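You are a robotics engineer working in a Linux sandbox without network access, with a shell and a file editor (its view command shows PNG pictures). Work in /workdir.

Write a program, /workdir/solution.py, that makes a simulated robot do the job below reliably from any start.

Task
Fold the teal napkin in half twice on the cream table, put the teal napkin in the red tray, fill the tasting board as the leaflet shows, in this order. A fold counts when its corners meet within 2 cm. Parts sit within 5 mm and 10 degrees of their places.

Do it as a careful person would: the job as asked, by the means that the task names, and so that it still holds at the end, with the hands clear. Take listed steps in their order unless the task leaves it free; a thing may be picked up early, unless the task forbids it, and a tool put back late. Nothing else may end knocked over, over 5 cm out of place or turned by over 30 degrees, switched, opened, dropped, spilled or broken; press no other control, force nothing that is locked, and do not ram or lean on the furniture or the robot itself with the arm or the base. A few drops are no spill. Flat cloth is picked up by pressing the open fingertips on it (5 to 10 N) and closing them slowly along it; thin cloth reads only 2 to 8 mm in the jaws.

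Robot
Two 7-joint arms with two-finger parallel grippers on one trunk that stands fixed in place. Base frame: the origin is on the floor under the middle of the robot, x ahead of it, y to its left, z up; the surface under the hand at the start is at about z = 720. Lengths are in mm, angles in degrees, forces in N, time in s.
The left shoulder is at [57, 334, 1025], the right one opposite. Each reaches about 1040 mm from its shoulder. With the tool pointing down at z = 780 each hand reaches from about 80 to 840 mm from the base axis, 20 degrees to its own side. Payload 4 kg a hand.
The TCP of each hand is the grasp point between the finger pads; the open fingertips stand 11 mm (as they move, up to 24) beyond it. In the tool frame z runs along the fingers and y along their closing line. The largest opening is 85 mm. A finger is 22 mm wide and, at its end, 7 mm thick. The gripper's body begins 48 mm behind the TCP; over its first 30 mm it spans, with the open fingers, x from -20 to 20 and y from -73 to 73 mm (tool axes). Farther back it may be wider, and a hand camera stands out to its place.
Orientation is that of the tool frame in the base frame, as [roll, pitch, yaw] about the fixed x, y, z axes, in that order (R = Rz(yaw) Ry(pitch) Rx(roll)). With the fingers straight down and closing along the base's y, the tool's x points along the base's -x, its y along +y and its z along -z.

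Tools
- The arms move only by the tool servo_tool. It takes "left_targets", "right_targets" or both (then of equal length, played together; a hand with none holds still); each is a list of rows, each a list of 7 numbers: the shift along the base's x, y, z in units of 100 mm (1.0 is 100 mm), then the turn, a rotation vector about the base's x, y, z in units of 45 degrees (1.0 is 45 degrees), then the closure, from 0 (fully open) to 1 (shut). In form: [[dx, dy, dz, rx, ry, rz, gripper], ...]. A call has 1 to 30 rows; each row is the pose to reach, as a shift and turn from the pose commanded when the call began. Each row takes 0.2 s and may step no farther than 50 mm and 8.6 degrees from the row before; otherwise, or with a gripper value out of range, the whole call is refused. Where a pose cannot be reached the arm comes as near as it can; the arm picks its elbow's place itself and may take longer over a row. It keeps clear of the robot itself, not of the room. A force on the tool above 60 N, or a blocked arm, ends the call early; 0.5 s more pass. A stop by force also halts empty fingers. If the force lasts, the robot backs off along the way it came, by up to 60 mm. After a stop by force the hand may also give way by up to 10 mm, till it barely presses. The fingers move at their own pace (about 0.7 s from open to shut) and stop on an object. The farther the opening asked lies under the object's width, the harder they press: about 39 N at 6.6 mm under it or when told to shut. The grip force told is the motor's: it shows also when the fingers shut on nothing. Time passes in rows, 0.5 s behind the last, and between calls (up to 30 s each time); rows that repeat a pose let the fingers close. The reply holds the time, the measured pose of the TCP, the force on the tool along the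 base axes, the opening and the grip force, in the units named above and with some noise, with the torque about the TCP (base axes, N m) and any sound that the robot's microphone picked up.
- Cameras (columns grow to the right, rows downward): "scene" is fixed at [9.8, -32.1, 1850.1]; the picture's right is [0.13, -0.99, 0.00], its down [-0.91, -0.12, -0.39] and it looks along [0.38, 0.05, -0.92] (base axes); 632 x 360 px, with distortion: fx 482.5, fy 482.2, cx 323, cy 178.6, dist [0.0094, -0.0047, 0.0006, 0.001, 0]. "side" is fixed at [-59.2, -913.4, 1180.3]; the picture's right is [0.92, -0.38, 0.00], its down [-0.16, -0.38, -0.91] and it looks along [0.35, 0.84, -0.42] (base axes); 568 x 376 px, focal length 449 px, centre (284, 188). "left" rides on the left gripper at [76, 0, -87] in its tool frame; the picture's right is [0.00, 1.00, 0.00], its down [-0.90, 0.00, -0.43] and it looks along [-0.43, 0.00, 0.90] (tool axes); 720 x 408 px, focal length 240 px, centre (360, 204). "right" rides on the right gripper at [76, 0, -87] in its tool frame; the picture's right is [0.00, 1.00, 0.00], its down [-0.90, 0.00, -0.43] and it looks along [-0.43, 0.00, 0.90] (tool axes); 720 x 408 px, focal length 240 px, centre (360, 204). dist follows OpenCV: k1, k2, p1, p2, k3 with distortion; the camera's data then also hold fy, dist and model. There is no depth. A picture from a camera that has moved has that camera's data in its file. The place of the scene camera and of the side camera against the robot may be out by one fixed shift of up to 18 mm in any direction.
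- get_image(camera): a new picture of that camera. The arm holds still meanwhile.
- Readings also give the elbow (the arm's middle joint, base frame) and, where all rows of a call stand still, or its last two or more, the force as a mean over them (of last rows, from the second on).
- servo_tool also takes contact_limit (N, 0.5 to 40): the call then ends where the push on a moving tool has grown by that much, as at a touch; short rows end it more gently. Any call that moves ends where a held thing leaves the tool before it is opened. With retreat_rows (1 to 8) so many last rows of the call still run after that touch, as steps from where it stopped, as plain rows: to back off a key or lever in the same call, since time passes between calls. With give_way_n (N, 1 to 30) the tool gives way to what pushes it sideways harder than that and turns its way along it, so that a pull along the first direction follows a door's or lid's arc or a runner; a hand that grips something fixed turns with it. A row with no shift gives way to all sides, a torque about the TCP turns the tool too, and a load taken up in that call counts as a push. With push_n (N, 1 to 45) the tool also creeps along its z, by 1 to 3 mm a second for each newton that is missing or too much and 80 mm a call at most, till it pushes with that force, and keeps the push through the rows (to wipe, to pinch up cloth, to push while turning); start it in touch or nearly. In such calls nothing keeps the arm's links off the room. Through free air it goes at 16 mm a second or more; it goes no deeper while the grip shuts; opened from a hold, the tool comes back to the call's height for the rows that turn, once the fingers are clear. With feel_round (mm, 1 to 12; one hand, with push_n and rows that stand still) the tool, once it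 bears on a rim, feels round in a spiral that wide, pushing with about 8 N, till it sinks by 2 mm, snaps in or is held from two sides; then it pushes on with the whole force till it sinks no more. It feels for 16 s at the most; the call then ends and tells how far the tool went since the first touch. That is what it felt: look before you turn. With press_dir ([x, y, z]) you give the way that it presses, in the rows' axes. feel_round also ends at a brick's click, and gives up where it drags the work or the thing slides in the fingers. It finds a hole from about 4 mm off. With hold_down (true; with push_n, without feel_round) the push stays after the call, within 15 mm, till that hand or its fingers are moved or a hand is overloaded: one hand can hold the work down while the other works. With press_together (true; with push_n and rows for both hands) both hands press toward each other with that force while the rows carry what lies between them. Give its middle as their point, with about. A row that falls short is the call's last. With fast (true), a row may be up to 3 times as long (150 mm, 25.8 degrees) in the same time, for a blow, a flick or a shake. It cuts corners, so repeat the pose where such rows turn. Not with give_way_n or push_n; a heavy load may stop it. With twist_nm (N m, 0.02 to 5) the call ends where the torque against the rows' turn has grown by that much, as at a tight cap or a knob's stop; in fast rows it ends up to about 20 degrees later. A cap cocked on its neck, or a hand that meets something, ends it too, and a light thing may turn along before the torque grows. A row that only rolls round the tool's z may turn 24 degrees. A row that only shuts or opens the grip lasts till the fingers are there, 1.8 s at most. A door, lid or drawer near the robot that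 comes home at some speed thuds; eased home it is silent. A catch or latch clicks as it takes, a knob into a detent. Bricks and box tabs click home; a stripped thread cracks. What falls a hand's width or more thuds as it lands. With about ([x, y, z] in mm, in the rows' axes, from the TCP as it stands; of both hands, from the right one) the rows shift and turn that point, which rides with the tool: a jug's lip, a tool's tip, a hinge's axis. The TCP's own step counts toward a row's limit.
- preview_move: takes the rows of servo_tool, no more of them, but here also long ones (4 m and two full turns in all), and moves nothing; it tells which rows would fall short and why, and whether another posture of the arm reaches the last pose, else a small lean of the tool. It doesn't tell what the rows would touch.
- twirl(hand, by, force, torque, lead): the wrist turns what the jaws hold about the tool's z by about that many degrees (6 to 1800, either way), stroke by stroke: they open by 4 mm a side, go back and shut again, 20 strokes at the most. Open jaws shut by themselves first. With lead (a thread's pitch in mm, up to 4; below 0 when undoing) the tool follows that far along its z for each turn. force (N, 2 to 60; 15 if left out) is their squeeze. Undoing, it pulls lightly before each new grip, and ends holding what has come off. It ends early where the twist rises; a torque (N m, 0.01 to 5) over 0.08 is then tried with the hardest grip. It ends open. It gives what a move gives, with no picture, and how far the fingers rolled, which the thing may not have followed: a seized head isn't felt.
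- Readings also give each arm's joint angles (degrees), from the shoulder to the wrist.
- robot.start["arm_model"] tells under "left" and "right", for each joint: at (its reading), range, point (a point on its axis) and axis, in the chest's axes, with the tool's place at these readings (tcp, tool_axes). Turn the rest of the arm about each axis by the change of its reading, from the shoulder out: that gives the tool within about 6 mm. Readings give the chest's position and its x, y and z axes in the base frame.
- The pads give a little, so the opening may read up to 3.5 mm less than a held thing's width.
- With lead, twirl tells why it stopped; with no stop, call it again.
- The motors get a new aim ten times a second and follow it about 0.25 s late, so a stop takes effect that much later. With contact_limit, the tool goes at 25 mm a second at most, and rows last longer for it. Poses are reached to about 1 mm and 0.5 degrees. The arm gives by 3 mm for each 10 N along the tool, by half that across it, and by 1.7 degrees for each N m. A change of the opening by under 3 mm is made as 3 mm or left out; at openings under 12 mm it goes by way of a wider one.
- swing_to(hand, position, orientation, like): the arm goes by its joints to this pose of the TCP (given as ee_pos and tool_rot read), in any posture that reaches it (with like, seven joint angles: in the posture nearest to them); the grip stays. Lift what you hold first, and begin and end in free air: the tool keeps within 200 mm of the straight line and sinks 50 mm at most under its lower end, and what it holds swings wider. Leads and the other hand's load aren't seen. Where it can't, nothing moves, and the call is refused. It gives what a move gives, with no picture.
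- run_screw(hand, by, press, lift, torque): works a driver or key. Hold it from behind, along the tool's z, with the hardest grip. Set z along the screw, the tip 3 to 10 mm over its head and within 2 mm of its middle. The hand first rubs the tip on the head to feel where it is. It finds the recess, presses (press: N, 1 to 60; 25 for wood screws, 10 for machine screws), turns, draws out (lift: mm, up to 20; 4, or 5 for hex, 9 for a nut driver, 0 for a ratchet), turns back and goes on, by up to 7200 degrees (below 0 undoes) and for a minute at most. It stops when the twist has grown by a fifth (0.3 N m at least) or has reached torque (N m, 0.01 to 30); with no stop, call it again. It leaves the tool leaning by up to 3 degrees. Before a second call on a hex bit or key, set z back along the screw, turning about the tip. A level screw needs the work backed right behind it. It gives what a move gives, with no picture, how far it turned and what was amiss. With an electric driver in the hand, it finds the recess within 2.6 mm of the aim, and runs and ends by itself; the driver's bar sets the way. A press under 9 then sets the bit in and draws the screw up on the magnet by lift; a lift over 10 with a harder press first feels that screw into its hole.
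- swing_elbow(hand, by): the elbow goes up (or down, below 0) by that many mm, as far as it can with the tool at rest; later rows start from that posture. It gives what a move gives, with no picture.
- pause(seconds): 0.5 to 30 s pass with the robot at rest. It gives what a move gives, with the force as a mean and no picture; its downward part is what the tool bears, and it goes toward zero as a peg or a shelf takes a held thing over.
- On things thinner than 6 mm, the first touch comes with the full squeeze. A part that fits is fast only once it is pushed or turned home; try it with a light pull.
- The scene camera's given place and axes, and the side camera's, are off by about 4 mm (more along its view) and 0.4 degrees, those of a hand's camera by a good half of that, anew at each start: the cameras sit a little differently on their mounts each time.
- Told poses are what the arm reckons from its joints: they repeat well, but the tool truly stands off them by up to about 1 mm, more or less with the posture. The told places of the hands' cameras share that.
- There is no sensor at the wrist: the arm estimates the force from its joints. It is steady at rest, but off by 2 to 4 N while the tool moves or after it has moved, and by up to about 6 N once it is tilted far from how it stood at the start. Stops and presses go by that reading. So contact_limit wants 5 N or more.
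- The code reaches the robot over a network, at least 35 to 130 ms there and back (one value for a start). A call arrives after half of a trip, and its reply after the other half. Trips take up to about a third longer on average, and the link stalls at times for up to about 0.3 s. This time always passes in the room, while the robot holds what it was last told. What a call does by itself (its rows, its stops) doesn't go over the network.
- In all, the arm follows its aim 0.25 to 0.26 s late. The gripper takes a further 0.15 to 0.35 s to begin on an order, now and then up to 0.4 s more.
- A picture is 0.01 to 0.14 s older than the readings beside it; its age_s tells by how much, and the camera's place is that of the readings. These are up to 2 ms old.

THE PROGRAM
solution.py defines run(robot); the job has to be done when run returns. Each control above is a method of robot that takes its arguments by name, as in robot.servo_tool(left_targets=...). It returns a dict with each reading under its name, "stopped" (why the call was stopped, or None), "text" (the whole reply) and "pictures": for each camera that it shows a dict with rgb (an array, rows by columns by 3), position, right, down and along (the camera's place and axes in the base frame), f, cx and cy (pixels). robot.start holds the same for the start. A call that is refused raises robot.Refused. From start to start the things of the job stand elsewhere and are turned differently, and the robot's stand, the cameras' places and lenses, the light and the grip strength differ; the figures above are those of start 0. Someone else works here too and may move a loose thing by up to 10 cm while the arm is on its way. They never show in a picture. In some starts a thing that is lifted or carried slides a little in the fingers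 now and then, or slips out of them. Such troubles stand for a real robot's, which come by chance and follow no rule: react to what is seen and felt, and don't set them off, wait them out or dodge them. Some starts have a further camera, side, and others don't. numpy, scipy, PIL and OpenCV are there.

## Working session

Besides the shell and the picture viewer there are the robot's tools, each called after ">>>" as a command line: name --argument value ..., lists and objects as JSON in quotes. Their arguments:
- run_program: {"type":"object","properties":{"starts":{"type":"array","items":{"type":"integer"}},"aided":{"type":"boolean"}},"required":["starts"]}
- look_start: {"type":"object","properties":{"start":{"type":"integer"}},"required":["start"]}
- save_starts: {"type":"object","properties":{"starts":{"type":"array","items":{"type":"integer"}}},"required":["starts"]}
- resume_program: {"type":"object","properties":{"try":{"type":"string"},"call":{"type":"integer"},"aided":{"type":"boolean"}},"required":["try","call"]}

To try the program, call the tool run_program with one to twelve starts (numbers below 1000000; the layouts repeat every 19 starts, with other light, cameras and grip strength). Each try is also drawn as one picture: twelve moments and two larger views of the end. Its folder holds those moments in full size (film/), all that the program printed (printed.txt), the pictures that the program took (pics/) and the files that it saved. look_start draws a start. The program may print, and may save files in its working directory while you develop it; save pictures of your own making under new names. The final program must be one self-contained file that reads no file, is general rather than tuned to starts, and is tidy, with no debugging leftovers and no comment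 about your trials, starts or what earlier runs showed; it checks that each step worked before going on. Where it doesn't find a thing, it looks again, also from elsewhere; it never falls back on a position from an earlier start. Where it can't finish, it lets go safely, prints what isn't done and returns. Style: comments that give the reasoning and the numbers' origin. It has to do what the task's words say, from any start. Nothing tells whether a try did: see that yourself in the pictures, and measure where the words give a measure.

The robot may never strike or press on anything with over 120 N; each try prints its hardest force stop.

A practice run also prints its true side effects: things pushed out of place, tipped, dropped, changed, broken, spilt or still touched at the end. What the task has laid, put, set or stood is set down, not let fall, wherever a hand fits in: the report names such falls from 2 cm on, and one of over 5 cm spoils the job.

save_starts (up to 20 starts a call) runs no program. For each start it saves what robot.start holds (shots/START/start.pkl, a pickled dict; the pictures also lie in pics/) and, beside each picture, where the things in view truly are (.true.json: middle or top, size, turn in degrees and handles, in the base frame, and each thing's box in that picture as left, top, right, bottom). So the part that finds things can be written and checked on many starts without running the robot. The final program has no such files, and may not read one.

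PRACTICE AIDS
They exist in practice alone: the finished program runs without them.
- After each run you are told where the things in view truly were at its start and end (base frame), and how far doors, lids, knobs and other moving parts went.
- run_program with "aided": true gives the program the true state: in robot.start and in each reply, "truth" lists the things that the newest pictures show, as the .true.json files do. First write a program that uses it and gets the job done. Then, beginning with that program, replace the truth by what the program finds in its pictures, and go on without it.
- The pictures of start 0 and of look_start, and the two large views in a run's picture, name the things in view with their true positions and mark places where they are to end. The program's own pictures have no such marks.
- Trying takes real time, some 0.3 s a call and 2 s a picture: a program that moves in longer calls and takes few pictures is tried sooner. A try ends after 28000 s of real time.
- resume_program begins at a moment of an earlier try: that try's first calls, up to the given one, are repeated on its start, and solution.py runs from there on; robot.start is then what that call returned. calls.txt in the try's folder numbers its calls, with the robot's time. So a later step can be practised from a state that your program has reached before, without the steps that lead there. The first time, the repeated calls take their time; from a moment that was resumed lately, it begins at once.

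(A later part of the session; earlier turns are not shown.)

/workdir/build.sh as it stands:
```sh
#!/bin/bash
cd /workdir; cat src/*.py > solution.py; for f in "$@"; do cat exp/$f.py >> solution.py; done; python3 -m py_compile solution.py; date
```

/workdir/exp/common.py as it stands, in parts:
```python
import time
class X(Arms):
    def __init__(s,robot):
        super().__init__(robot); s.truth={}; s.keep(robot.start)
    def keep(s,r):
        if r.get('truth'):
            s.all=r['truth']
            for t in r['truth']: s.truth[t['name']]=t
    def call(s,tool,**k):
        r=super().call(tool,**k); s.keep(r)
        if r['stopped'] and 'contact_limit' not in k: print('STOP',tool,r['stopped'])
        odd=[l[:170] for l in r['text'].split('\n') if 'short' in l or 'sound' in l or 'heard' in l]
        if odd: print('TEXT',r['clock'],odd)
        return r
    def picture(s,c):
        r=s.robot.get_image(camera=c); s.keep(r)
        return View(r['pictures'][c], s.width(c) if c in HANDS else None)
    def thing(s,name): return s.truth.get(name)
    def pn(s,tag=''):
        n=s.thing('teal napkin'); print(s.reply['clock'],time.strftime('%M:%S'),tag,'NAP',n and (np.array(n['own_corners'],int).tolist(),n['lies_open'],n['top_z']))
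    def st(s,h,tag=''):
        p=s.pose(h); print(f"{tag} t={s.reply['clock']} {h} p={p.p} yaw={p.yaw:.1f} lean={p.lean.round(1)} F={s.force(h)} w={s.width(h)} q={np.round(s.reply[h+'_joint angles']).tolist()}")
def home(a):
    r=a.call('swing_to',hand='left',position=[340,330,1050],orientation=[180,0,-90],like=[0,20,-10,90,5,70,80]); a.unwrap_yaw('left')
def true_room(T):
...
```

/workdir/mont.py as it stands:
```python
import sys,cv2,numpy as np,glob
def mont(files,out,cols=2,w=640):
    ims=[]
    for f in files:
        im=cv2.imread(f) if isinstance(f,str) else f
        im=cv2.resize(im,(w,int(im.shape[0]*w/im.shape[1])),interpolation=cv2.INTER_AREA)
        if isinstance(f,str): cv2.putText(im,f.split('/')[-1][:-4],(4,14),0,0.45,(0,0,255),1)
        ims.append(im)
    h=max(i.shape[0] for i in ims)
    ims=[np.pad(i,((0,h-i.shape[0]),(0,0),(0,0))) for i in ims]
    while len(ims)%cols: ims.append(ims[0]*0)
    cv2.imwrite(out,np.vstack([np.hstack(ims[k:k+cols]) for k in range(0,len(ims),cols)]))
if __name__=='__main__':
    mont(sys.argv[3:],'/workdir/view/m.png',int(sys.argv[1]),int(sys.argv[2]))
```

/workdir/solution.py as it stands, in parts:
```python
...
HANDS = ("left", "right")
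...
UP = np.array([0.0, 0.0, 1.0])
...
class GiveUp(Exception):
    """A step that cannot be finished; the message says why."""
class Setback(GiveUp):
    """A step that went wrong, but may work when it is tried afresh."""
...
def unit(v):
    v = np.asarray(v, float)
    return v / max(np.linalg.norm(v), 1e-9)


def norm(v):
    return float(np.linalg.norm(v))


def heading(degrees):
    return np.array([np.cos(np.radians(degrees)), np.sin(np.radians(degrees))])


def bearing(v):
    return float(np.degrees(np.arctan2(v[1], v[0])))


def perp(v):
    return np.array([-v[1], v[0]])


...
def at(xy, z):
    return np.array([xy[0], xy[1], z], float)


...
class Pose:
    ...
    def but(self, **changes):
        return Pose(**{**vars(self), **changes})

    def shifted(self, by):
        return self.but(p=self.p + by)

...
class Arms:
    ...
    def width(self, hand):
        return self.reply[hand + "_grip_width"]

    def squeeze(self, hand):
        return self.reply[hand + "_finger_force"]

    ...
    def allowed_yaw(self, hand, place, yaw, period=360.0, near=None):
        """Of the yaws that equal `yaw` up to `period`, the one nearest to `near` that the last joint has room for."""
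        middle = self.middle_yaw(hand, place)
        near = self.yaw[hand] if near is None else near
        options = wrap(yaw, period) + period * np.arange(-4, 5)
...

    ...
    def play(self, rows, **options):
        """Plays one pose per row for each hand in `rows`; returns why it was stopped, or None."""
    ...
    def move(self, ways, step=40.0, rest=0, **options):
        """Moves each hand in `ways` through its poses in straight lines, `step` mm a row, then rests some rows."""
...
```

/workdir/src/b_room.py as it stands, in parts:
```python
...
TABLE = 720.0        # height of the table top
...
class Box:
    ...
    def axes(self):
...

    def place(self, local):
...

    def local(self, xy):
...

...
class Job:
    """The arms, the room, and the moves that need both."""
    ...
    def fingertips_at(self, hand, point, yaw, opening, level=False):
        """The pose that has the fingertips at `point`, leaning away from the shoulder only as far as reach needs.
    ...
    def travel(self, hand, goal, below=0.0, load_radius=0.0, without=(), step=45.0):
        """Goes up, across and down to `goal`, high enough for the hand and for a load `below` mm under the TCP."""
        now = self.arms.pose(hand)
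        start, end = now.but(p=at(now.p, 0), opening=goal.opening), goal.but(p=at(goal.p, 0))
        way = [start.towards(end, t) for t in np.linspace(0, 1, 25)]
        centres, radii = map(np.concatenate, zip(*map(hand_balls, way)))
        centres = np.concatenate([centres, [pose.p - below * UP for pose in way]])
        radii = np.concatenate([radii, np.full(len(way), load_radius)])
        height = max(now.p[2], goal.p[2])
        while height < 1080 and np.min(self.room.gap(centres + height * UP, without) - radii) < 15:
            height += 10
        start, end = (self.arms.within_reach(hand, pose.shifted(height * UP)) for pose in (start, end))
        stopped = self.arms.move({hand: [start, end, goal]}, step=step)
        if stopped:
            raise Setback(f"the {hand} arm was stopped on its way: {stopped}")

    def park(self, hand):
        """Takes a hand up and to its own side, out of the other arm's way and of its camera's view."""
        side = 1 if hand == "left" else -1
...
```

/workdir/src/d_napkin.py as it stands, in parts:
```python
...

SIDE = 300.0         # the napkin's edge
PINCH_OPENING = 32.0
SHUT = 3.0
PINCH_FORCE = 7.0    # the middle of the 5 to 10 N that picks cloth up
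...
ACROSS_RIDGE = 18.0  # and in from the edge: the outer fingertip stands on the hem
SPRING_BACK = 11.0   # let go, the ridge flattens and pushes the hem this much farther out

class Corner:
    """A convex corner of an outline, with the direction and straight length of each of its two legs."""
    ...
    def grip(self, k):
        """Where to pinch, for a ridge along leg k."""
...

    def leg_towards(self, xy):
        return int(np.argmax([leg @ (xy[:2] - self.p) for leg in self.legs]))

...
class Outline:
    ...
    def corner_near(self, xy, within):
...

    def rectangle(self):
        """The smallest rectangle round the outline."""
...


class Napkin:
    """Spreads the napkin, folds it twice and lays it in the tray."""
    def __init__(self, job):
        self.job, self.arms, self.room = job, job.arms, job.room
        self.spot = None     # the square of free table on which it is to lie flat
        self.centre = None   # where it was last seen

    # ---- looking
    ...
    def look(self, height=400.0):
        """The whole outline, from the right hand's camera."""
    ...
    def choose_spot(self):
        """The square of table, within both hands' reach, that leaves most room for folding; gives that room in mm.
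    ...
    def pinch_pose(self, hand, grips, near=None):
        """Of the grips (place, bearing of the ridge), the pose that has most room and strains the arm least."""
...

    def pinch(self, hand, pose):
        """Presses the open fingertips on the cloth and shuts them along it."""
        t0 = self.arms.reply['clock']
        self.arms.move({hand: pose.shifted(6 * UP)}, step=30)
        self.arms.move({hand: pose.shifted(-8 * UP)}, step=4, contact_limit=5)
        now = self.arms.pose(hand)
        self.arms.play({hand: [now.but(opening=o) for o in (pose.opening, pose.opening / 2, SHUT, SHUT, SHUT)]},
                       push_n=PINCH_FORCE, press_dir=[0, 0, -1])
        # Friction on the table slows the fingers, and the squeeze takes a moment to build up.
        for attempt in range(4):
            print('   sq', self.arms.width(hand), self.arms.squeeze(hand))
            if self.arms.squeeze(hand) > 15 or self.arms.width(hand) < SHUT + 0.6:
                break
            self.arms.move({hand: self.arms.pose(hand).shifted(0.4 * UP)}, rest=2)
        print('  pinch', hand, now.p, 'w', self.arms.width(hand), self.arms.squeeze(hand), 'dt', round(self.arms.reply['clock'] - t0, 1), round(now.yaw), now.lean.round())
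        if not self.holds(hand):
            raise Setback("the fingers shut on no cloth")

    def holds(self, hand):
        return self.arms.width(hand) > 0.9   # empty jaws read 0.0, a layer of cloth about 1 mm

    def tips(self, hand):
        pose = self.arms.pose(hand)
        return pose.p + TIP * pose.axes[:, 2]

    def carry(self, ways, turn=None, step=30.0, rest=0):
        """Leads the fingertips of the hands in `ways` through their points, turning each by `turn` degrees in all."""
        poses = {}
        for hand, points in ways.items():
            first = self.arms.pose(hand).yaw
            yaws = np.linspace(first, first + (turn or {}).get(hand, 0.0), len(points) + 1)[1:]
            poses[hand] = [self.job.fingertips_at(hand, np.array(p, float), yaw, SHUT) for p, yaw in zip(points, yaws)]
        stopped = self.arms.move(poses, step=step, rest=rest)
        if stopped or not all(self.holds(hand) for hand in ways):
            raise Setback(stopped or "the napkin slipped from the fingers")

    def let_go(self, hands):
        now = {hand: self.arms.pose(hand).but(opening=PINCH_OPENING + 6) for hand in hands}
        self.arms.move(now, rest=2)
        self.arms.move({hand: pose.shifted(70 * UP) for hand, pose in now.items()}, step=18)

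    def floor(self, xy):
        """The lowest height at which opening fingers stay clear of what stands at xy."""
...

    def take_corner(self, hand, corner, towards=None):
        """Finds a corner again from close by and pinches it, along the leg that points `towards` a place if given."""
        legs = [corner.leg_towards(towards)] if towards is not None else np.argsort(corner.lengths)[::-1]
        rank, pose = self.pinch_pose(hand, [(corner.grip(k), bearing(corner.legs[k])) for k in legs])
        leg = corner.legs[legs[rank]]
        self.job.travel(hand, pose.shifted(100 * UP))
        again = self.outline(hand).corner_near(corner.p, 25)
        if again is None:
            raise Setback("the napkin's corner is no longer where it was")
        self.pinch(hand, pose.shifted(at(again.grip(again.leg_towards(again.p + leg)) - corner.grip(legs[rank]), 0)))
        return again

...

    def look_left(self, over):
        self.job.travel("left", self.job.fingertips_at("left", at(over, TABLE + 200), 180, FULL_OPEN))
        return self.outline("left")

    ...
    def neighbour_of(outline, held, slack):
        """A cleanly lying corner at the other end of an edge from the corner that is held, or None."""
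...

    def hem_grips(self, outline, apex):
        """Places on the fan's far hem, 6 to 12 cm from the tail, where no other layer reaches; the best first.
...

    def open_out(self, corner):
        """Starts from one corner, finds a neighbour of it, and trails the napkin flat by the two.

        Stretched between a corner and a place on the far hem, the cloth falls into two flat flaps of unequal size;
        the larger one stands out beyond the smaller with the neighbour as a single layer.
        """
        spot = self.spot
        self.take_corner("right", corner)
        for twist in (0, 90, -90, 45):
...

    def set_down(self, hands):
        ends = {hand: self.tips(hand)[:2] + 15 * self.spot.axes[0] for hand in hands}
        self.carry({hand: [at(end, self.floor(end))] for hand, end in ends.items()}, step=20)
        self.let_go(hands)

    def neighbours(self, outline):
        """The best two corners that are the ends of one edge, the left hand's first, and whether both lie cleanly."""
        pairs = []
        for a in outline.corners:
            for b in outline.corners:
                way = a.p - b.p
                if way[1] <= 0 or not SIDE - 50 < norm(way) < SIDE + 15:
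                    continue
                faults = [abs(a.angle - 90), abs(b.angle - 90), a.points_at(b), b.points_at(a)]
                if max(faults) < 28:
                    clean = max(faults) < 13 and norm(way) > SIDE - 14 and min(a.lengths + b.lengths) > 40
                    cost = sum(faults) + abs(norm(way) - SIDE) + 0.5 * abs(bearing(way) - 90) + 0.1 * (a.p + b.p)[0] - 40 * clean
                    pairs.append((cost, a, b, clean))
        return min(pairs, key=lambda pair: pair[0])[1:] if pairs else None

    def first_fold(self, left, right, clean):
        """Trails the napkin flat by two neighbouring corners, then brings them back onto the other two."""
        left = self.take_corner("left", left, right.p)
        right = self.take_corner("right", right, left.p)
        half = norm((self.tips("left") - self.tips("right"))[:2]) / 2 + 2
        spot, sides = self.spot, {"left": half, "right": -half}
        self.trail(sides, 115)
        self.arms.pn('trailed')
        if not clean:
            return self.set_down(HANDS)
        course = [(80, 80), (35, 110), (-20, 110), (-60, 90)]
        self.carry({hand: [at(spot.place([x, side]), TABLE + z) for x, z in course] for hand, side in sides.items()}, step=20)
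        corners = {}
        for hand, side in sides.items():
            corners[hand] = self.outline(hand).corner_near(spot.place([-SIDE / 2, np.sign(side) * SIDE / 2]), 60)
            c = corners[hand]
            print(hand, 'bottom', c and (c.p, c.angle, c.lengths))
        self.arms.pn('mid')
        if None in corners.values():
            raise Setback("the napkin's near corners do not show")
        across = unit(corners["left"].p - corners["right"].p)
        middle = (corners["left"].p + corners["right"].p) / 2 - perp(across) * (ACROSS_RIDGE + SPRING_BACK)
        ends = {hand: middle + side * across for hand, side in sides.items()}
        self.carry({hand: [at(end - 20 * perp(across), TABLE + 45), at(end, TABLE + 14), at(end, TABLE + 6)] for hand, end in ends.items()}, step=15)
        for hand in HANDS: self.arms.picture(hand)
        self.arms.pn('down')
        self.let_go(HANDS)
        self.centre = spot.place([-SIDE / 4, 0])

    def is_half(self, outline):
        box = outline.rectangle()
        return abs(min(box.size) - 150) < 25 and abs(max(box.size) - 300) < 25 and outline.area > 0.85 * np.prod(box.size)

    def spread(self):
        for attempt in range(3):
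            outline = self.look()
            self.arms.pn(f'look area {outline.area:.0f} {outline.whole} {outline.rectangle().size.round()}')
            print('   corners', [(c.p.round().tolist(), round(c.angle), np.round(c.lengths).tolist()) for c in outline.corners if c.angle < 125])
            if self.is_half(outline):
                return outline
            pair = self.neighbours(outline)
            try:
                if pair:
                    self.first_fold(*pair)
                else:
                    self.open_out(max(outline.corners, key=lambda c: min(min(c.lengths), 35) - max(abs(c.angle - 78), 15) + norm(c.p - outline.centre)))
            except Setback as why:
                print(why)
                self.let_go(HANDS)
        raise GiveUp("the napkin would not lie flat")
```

```bash
cd /workdir; python3 - <<'EOF'
import cv2,numpy as np,glob
from mont import mont
def crop(f,x0,y0,x1,y1):
    im=cv2.imread(f)[y0:y1,x0:x1].astype(np.float32)
    im=np.clip(im*1.3,0,255).astype(np.uint8)
    return cv2.resize(im,(600,int(600*(y1-y0)/(x1-x0))),interpolation=cv2.INTER_CUBIC)
R=lambda s,k,i:sorted(glob.glob(f'runs/010_start{s}/pics/*_{k}.png'))[i]
mont([crop(R(16,'right',2),230,60,490,250),crop(R(6,'right',2),230,60,490,250),crop(R(2,'right',2),230,60,490,250),crop(R(16,'left',2),480,130,720,300),crop(R(6,'left',2),480,80,720,250),crop(R(16,'right',3),240,40,480,210)],'view/m.png',3,600)
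EOF
```

```text
(no output)
```

View /workdir/view/m.png

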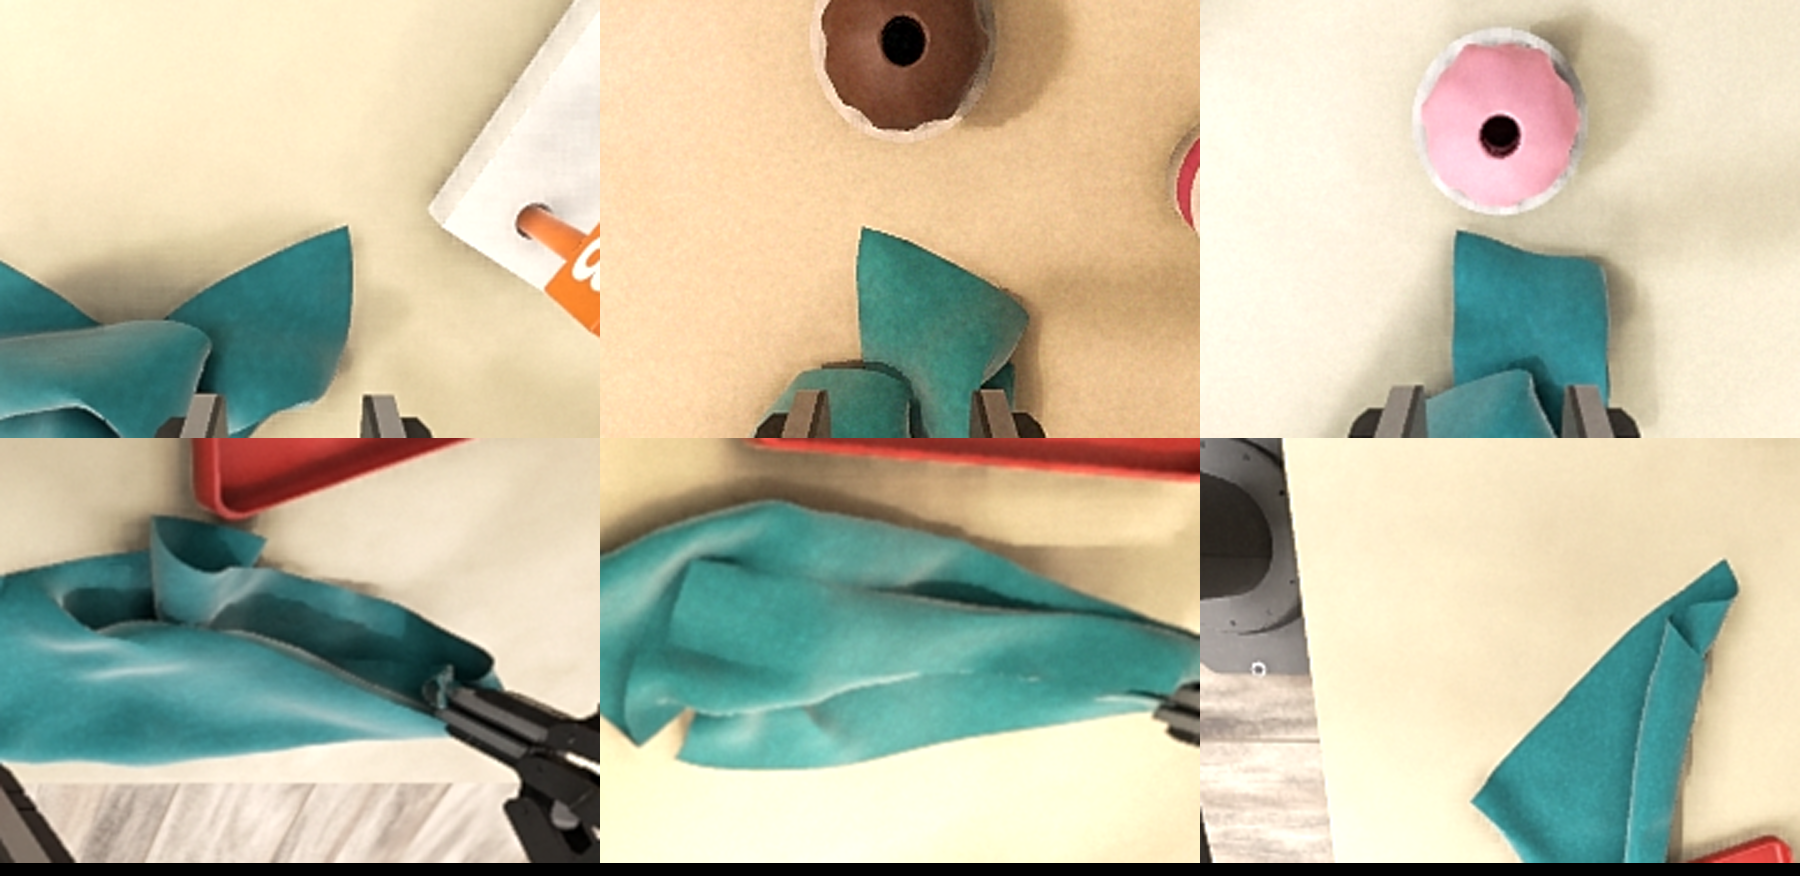

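```bash
cd /workdir; python3 - <<'EOF'
s=open('src/d_napkin.py').read()
a=s.index('    def pinch(self'); b=s.index('    def holds(self')
s=s[:a]+'''    def pinch(self, hand, pose):
        """Presses the open fingertips on the cloth and shuts them along it; tells whether they hold a single layer."""
        arms = self.arms
        t0 = self.arms.reply['clock']
        self.job.go({hand: pose.shifted(6 * UP)}, step=30)
        arms.move({hand: pose.shifted(-8 * UP)}, step=4, contact_limit=5)
        now = arms.pose(hand)
        arms.play({hand: [now.but(opening=o) for o in (pose.opening, pose.opening / 2, GENTLE, GENTLE, GENTLE)]},
                  push_n=PINCH_FORCE, press_dir=[0, 0, -1])
        # Friction on the table holds the fingers back, so the press is eased until they come to rest.
        for attempt in range(3):
            before = arms.width(hand)
            log('   sq', self.arms.width(hand), self.arms.squeeze(hand))
            if before < GENTLE + 0.3:
                break
            arms.move({hand: arms.pose(hand).shifted(0.8 * UP)}, rest=1)
            if arms.width(hand) > before - 0.3 and arms.squeeze(hand) > 6:
                break
        # Several layers are held gently: a hard squeeze drives them into each other and leaves a knot.
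        if arms.width(hand) < GENTLE + 0.5 or arms.squeeze(hand) < 8:
            arms.move({hand: arms.pose(hand).but(opening=0)}, rest=2)
        log('  pinch', hand, now.p, 'w', self.arms.width(hand), self.arms.squeeze(hand), arms.opening[hand], 'dt', round(self.arms.reply['clock'] - t0, 1), round(now.yaw), now.lean.round())
        if not self.holds(hand):
            raise Setback("the fingers shut on no cloth")
        return arms.width(hand) < GENTLE

'''+s[b:]
s=s.replace("SHUT = 3.0","GENTLE = 3.0         # a ridge of one layer reads about 2 mm in the jaws, of two layers about 4")
s=s.replace("np.array(p, float), yaw, SHUT)","np.array(p, float), yaw, self.arms.opening[hand])")
s=s.replace("return self.arms.width(hand) > 0.9   # empty jaws read 0.0, a layer of cloth about 1 mm","return self.arms.width(hand) > 0.7 and self.arms.squeeze(hand) > 1")
a=s.index('    def take_corner(self'); b=s.index('    def look_left(self')
s=s[:a]+'''    def take_corner(self, hand, corner, grips):
        """Finds a corner again from close by and pinches it by one of `grips(corner)`; tells as `pinch` does."""
        pose = self.pinch_pose(hand, grips(corner))[1]
        self.job.travel(hand, pose.shifted(100 * UP))
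        again = self.outline(hand).corner_near(corner.p, 25)
        if again is None:
            raise Setback("the napkin's corner is no longer where it was")
        corner.p, corner.legs, corner.inward = again.p, again.legs, again.inward
        return self.pinch(hand, self.pinch_pose(hand, grips(again))[1])

    # ---- spreading

    def hang_and_drag(self, twist):
        """Lets the napkin hang from the right hand, then trails it over the table, where it lies as a pleated fan."""
        here, spot, length = self.tips("right"), self.spot, np.sqrt(2) * SIDE - 15
        start = spot.place([-30, 130])
        turn = self.arms.allowed_yaw("right", start, spot.yaw + twist, 360, twist) - self.arms.pose("right").yaw
        self.carry({"right": [at(here, here[2] + 120), at((here[:2] + self.centre) / 2, TABLE + 280), at(start, TABLE + length + 15)]},
                   {"right": turn}, rest=3)
        self.carry({"right": [at(spot.place([-30, 115 - length * x]), TABLE + length * z) for x, z in TRAIL]
                    + [at(spot.place([-30, 100 - length]), TABLE + 50)]}, step=25)
        self.centre = spot.place([-30, -80])

'''+s[b:]
s=s.replace('''    def leg_towards(self, xy):''','''    def edge_grips(self, towards=None):
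        legs = np.argsort(self.lengths)[::-1] if towards is None else [self.leg_towards(towards)]
        return [(self.grip(k), bearing(self.legs[k])) for k in legs]

    def tip_grips(self):
        """In a heap other layers may lie under a corner, so only its very tip is taken."""
        return [(self.p + 17 * self.inward, bearing(self.inward) + turn) for turn in (0, 25, -25)]

    def leg_towards(self, xy):''')
s=s.replace('''SPRING_BACK = 11.0''','''# The way of a hand that lays hanging cloth down under tension, as (ahead of the hem, height) in cloth lengths:
# the catenary that friction of about 0.7 on the lying part can hold.
TRAIL = [(0.25, 0.88), (0.51, 0.71), (0.72, 0.53), (0.89, 0.35), (1.0, 0.18)]
SPRING_BACK = 11.0''')
a=s.index('    def open_out(self'); b=s.index('    def set_down(self')
s=s[:a]+'''    def open_out(self, corner, grips):
        """Starts from one corner, finds a neighbour of it, and trails the napkin flat by the two.

        Stretched between a corner and a place on the far hem, the cloth falls into two flat flaps of unequal size;
        the larger one stands out beyond the smaller with the neighbour as a single layer.
        """
        spot = self.spot
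        self.take_corner("right", corner, grips)
        for twist in (-90, -180, -135, -225):
            self.hang_and_drag(twist)
            held = self.tips("right")
            apex = held[:2] - 12 * spot.axes[1]
            outline = self.look_left(spot.place([-10, 30]))
            self.arms.pn('fan')
            tail = max(outline.corners, key=lambda c: norm(c.p - apex), default=None)
            log('   corners', held.round(), [(c.p.round().tolist(), round(norm(c.p - apex)), round(c.angle), np.round(c.lengths).tolist()) for c in outline.corners if c.angle < 125])
            if tail is None:
                raise Setback("the napkin did not trail out")
            neighbour, grips = self.neighbour_of(outline, apex, 14), self.hem_grips(outline, apex)
            if norm(tail.p - apex) < 1.2 * SIDE and not neighbour:
                # More than a corner is in the grip. The tail is a true one, so that is where to start.
                self.tail = tail.p
                return self.set_down(["right"], -spot.axes[1])
            if neighbour or grips:
                break
            self.job.park("left")
        else:
            raise Setback("no hem shows in the trailed napkin")
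        if not neighbour:
            pose = self.pinch_pose("left", grips)[1]
            self.job.travel("left", pose.shifted(70 * UP))
            self.pinch("left", pose)
            span = norm(self.tips("left") - held)
            log('span', span)
            # The corner beyond the left hand stands out sideways by up to 60 mm.
            self.trail({"left": 85, "right": 85 - span}, 250, 115)
            self.set_down(["left"], spot.axes[0])
            held = self.tips("right")
            outline = self.look_left(spot.place([-50, 20]))
            self.arms.pn('tent')
            log('   corners', held.round(), [(c.p.round().tolist(), round(norm(c.p - held[:2])), round(c.angle), np.round(c.lengths).tolist()) for c in outline.corners if c.angle < 125])
            neighbour = self.neighbour_of(outline, held, 25)
            if not neighbour:
                return self.set_down(["right"], spot.axes[0])
        self.take_corner("left", neighbour, lambda c: c.edge_grips(held) + c.edge_grips())
        half = min(norm(self.tips("left") - self.tips("right")), SIDE - 20) / 2
        log('span2', 2 * half)
        self.trail({"left": half, "right": -half}, SIDE - 15, 130)
        self.set_down(HANDS, spot.axes[0])

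    def trail(self, sides, length, last):
        """Lifts the napkin with both hands, at `sides` across the spot, and trails it away from the robot to `last`."""
        spot, span = self.spot, sides["left"] - sides["right"]
        now = {hand: self.tips(hand) for hand in HANDS}
        middle, way = (now["left"] + now["right"])[:2] / 2, bearing(now["left"] - now["right"])
        nearest = min(spot.place([0, side])[0] for side in sides.values())
        first = max(last - length - 55, NEAREST - nearest)
        start, turn = spot.place([first, (sides["left"] + sides["right"]) / 2]), spot.yaw + 90 - way
        body, high = (middle + self.centre) / 2, length + 25
        rise = max(now["left"][2], now["right"][2]) - TABLE + 40
        course = [(middle, 0, rise), (body, 0, 0.7 * high), (body, 0.1 * turn, high)]
        course += [(body + t * (start - body), t * turn, high) for t in (0.4, 0.7, 1)]
        ways = {hand: [at(xy + sign * span / 2 * heading(way + a), TABLE + z) for xy, a, z in course] for hand, sign in zip(HANDS, (1, -1))}
        yaws = {hand: self.arms.pose(hand).yaw + turn for hand in HANDS}
        turns = {hand: turn + self.arms.allowed_yaw(hand, ways[hand][-1], yaw, 10, yaw) - yaw for hand, yaw in yaws.items()}
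        self.carry(ways, turns, rest=5)
        hem = min(first + 25, last - length)
        course = [(first + 25, length)] + [(max(hem + length * x, first + 30), length * z) for x, z in TRAIL] + [(last, 40)]
        self.carry({hand: [at(spot.place([x, side]), TABLE + z) for x, z in course] for hand, side in sides.items()}, step=25)
        self.centre = spot.place([last - length / 2, 0])

'''+s[b:]
s=s.replace('''    def set_down(self, hands):
        ends = {hand: self.tips(hand)[:2] + 15 * self.spot.axes[0] for hand in hands}''','''    def set_down(self, hands, way):
        ends = {hand: self.tips(hand)[:2] + 8 * way for hand in hands}''')
s=s.replace("SIDE = 300.0 ","NEAREST = 215.0      # x of hands that hold it up: the robot's own stand ends at about 150\nSIDE = 300.0 ")
s=s.replace("                if max(faults) < 28:","                if max(faults) < 28 and abs(bearing(way) - 90) < 50:")
a=s.index('    def first_fold(self'); b=s.index('    def is_half(self')
s=s[:a]+'''    def first_fold(self, left, right, clean):
        """Trails the napkin flat by two neighbouring corners, then brings them back onto the other two."""
        clean &= self.take_corner("right", right, lambda c: c.edge_grips(left.p))
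        clean &= self.take_corner("left", left, lambda c: c.edge_grips(right.p))
        side = norm(left.p - right.p)
        half = norm((self.tips("left") - self.tips("right"))[:2]) / 2 + 1
        log('side', side, 2 * half, clean)
        spot, sides = self.spot, {"left": half, "right": -half}
        for attempt in range(3):
            self.trail(sides, SIDE - 15, 130)
            self.arms.pn('trailed')
            if not clean:
                return self.set_down(HANDS, spot.axes[0])
            course = [(100, 75), (50, 105), (-10, 105), (-50, 90)]
            self.carry({hand: [at(spot.place([x, side]), TABLE + z) for x, z in course] for hand, side in sides.items()}, step=20)
            corners = {}
            for hand, sign in zip(HANDS, (1, -1)):
                corners[hand] = self.outline(hand).corner_near(spot.place([-SIDE / 2, sign * SIDE / 2]), 60)
                c = corners[hand]
                log(hand, 'bottom', c and (spot.local(c.p).round(), c.p.round(), round(c.angle), np.round(c.lengths)))
            self.arms.pn('mid')
            if None not in corners.values() and abs(norm(corners["left"].p - corners["right"].p) - side) < 12:
                break
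        else:
            self.trail(sides, SIDE - 15, 130)
            return self.set_down(HANDS, spot.axes[0])
        across = unit(corners["left"].p - corners["right"].p)
        middle = (corners["left"].p + corners["right"].p) / 2 - perp(across) * (ACROSS_RIDGE + SPRING_BACK)
        ends = {hand: middle + side * across for hand, side in sides.items()}
        self.carry({hand: [at(end - 20 * perp(across), TABLE + 45), at(end, TABLE + 14), at(end, TABLE + 6)] for hand, end in ends.items()}, step=15)
        self.arms.pn('down')
        self.let_go(HANDS)
        self.centre = spot.place([-SIDE / 4, 0])

'''+s[b:]
a=s.index('    def spread(self')
s=s[:a]+'''    def spread(self):
        for attempt in range(6):
            outline = self.look()
            self.arms.pn(f'look area {outline.area:.0f} {outline.whole} {outline.rectangle().size.round()}')
            log('   corners', [(c.p.round().tolist(), round(c.angle), np.round(c.lengths).tolist()) for c in outline.corners if c.angle < 125])
            if self.is_half(outline):
                return outline
            if self.arms.reply['clock'] > 230: break
            pair, tail, self.tail = self.neighbours(outline), self.tail is not None and outline.corner_near(self.tail, 25), None
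            try:
                if pair:
                    self.first_fold(*pair)
                elif tail:
                    self.open_out(tail, Corner.edge_grips if tail.angle > 75 else Corner.tip_grips)
                else:
                    best = max(outline.corners, key=lambda c: min(min(c.lengths), 35) - max(abs(c.angle - 75), 15) + norm(c.p - outline.centre))
                    self.open_out(best, Corner.edge_grips if min(best.lengths) > 75 and best.angle > 75 else Corner.tip_grips)
            except Setback as why:
                log('SETBACK', why)
                self.drop_all()
        raise GiveUp("the napkin would not lie flat")

    def drop_all(self):
        """After a mishap: lays down what each hand still holds, and takes the hands up."""
        for hand in HANDS:
            if self.holds(hand):
                here = self.tips(hand)
                over = self.spot.place(np.clip(self.spot.local(here), -60, 60))
                if here[2] > TABLE + 80:
                    self.arms.move({hand: self.job.fingertips_at(hand, at(here, self.floor(here) + 20), self.arms.pose(hand).yaw, self.arms.opening[hand])}, step=25)
        self.let_go([hand for hand in HANDS if self.arms.opening[hand] < PINCH_OPENING])
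'''
s=s.replace("        self.centre = None   # where it was last seen","        self.centre = None   # where it was last seen\n        self.tail = None     # where a corner lies that is known to be a true one")
s=s.replace('''        now = {hand: self.arms.pose(hand).but(opening=PINCH_OPENING + 6) for hand in hands}
''','''        now = {hand: self.arms.pose(hand).but(opening=PINCH_OPENING + 6) for hand in hands}
        if not now:
            return
''')
s=s.replace("print(","log(")
open('src/d_napkin.py','w').write(s)

s=open('src/b_room.py').read()
s=s.replace('''        stopped = self.arms.move({hand: [start, end, goal]}, step=step)
        if stopped:
            raise Setback(f"the {hand} arm was stopped on its way: {stopped}")
''','''        self.go({hand: [start, end, goal]}, step=step)

    def go(self, ways, **options):
        stopped = self.arms.move(ways, **options)
        if stopped:
            raise Setback(stopped)
''')
open('src/b_room.py','w').write(s)
s=open('exp/common.py').read()
s=s.replace("print(","log(").replace("class X(Arms):","def log(*a):\n    with open('log.txt','a') as f: print(*a,file=f)\nclass X(Arms):")
open('exp/common.py','w').write(s)
EOF
cat > exp/e4.py <<'EOF'
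def run(robot):
    a=X(robot); home(a); a.picture('left'); room=true_room(a.truth); job=Job(a,room); n=Napkin(job)
    n.centre=np.array(a.thing('teal napkin')['centre'][:2])
    log('gap',n.choose_spot(),n.spot.centre,n.spot.yaw)
    try: n.spread()
    except GiveUp as e: print('GIVEUP',e)
    a.pn('end')
EOF
./build.sh common e4; python3 -m pyflakes solution.py 2>/dev/null | head
```

```text
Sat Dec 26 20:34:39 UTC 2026
```

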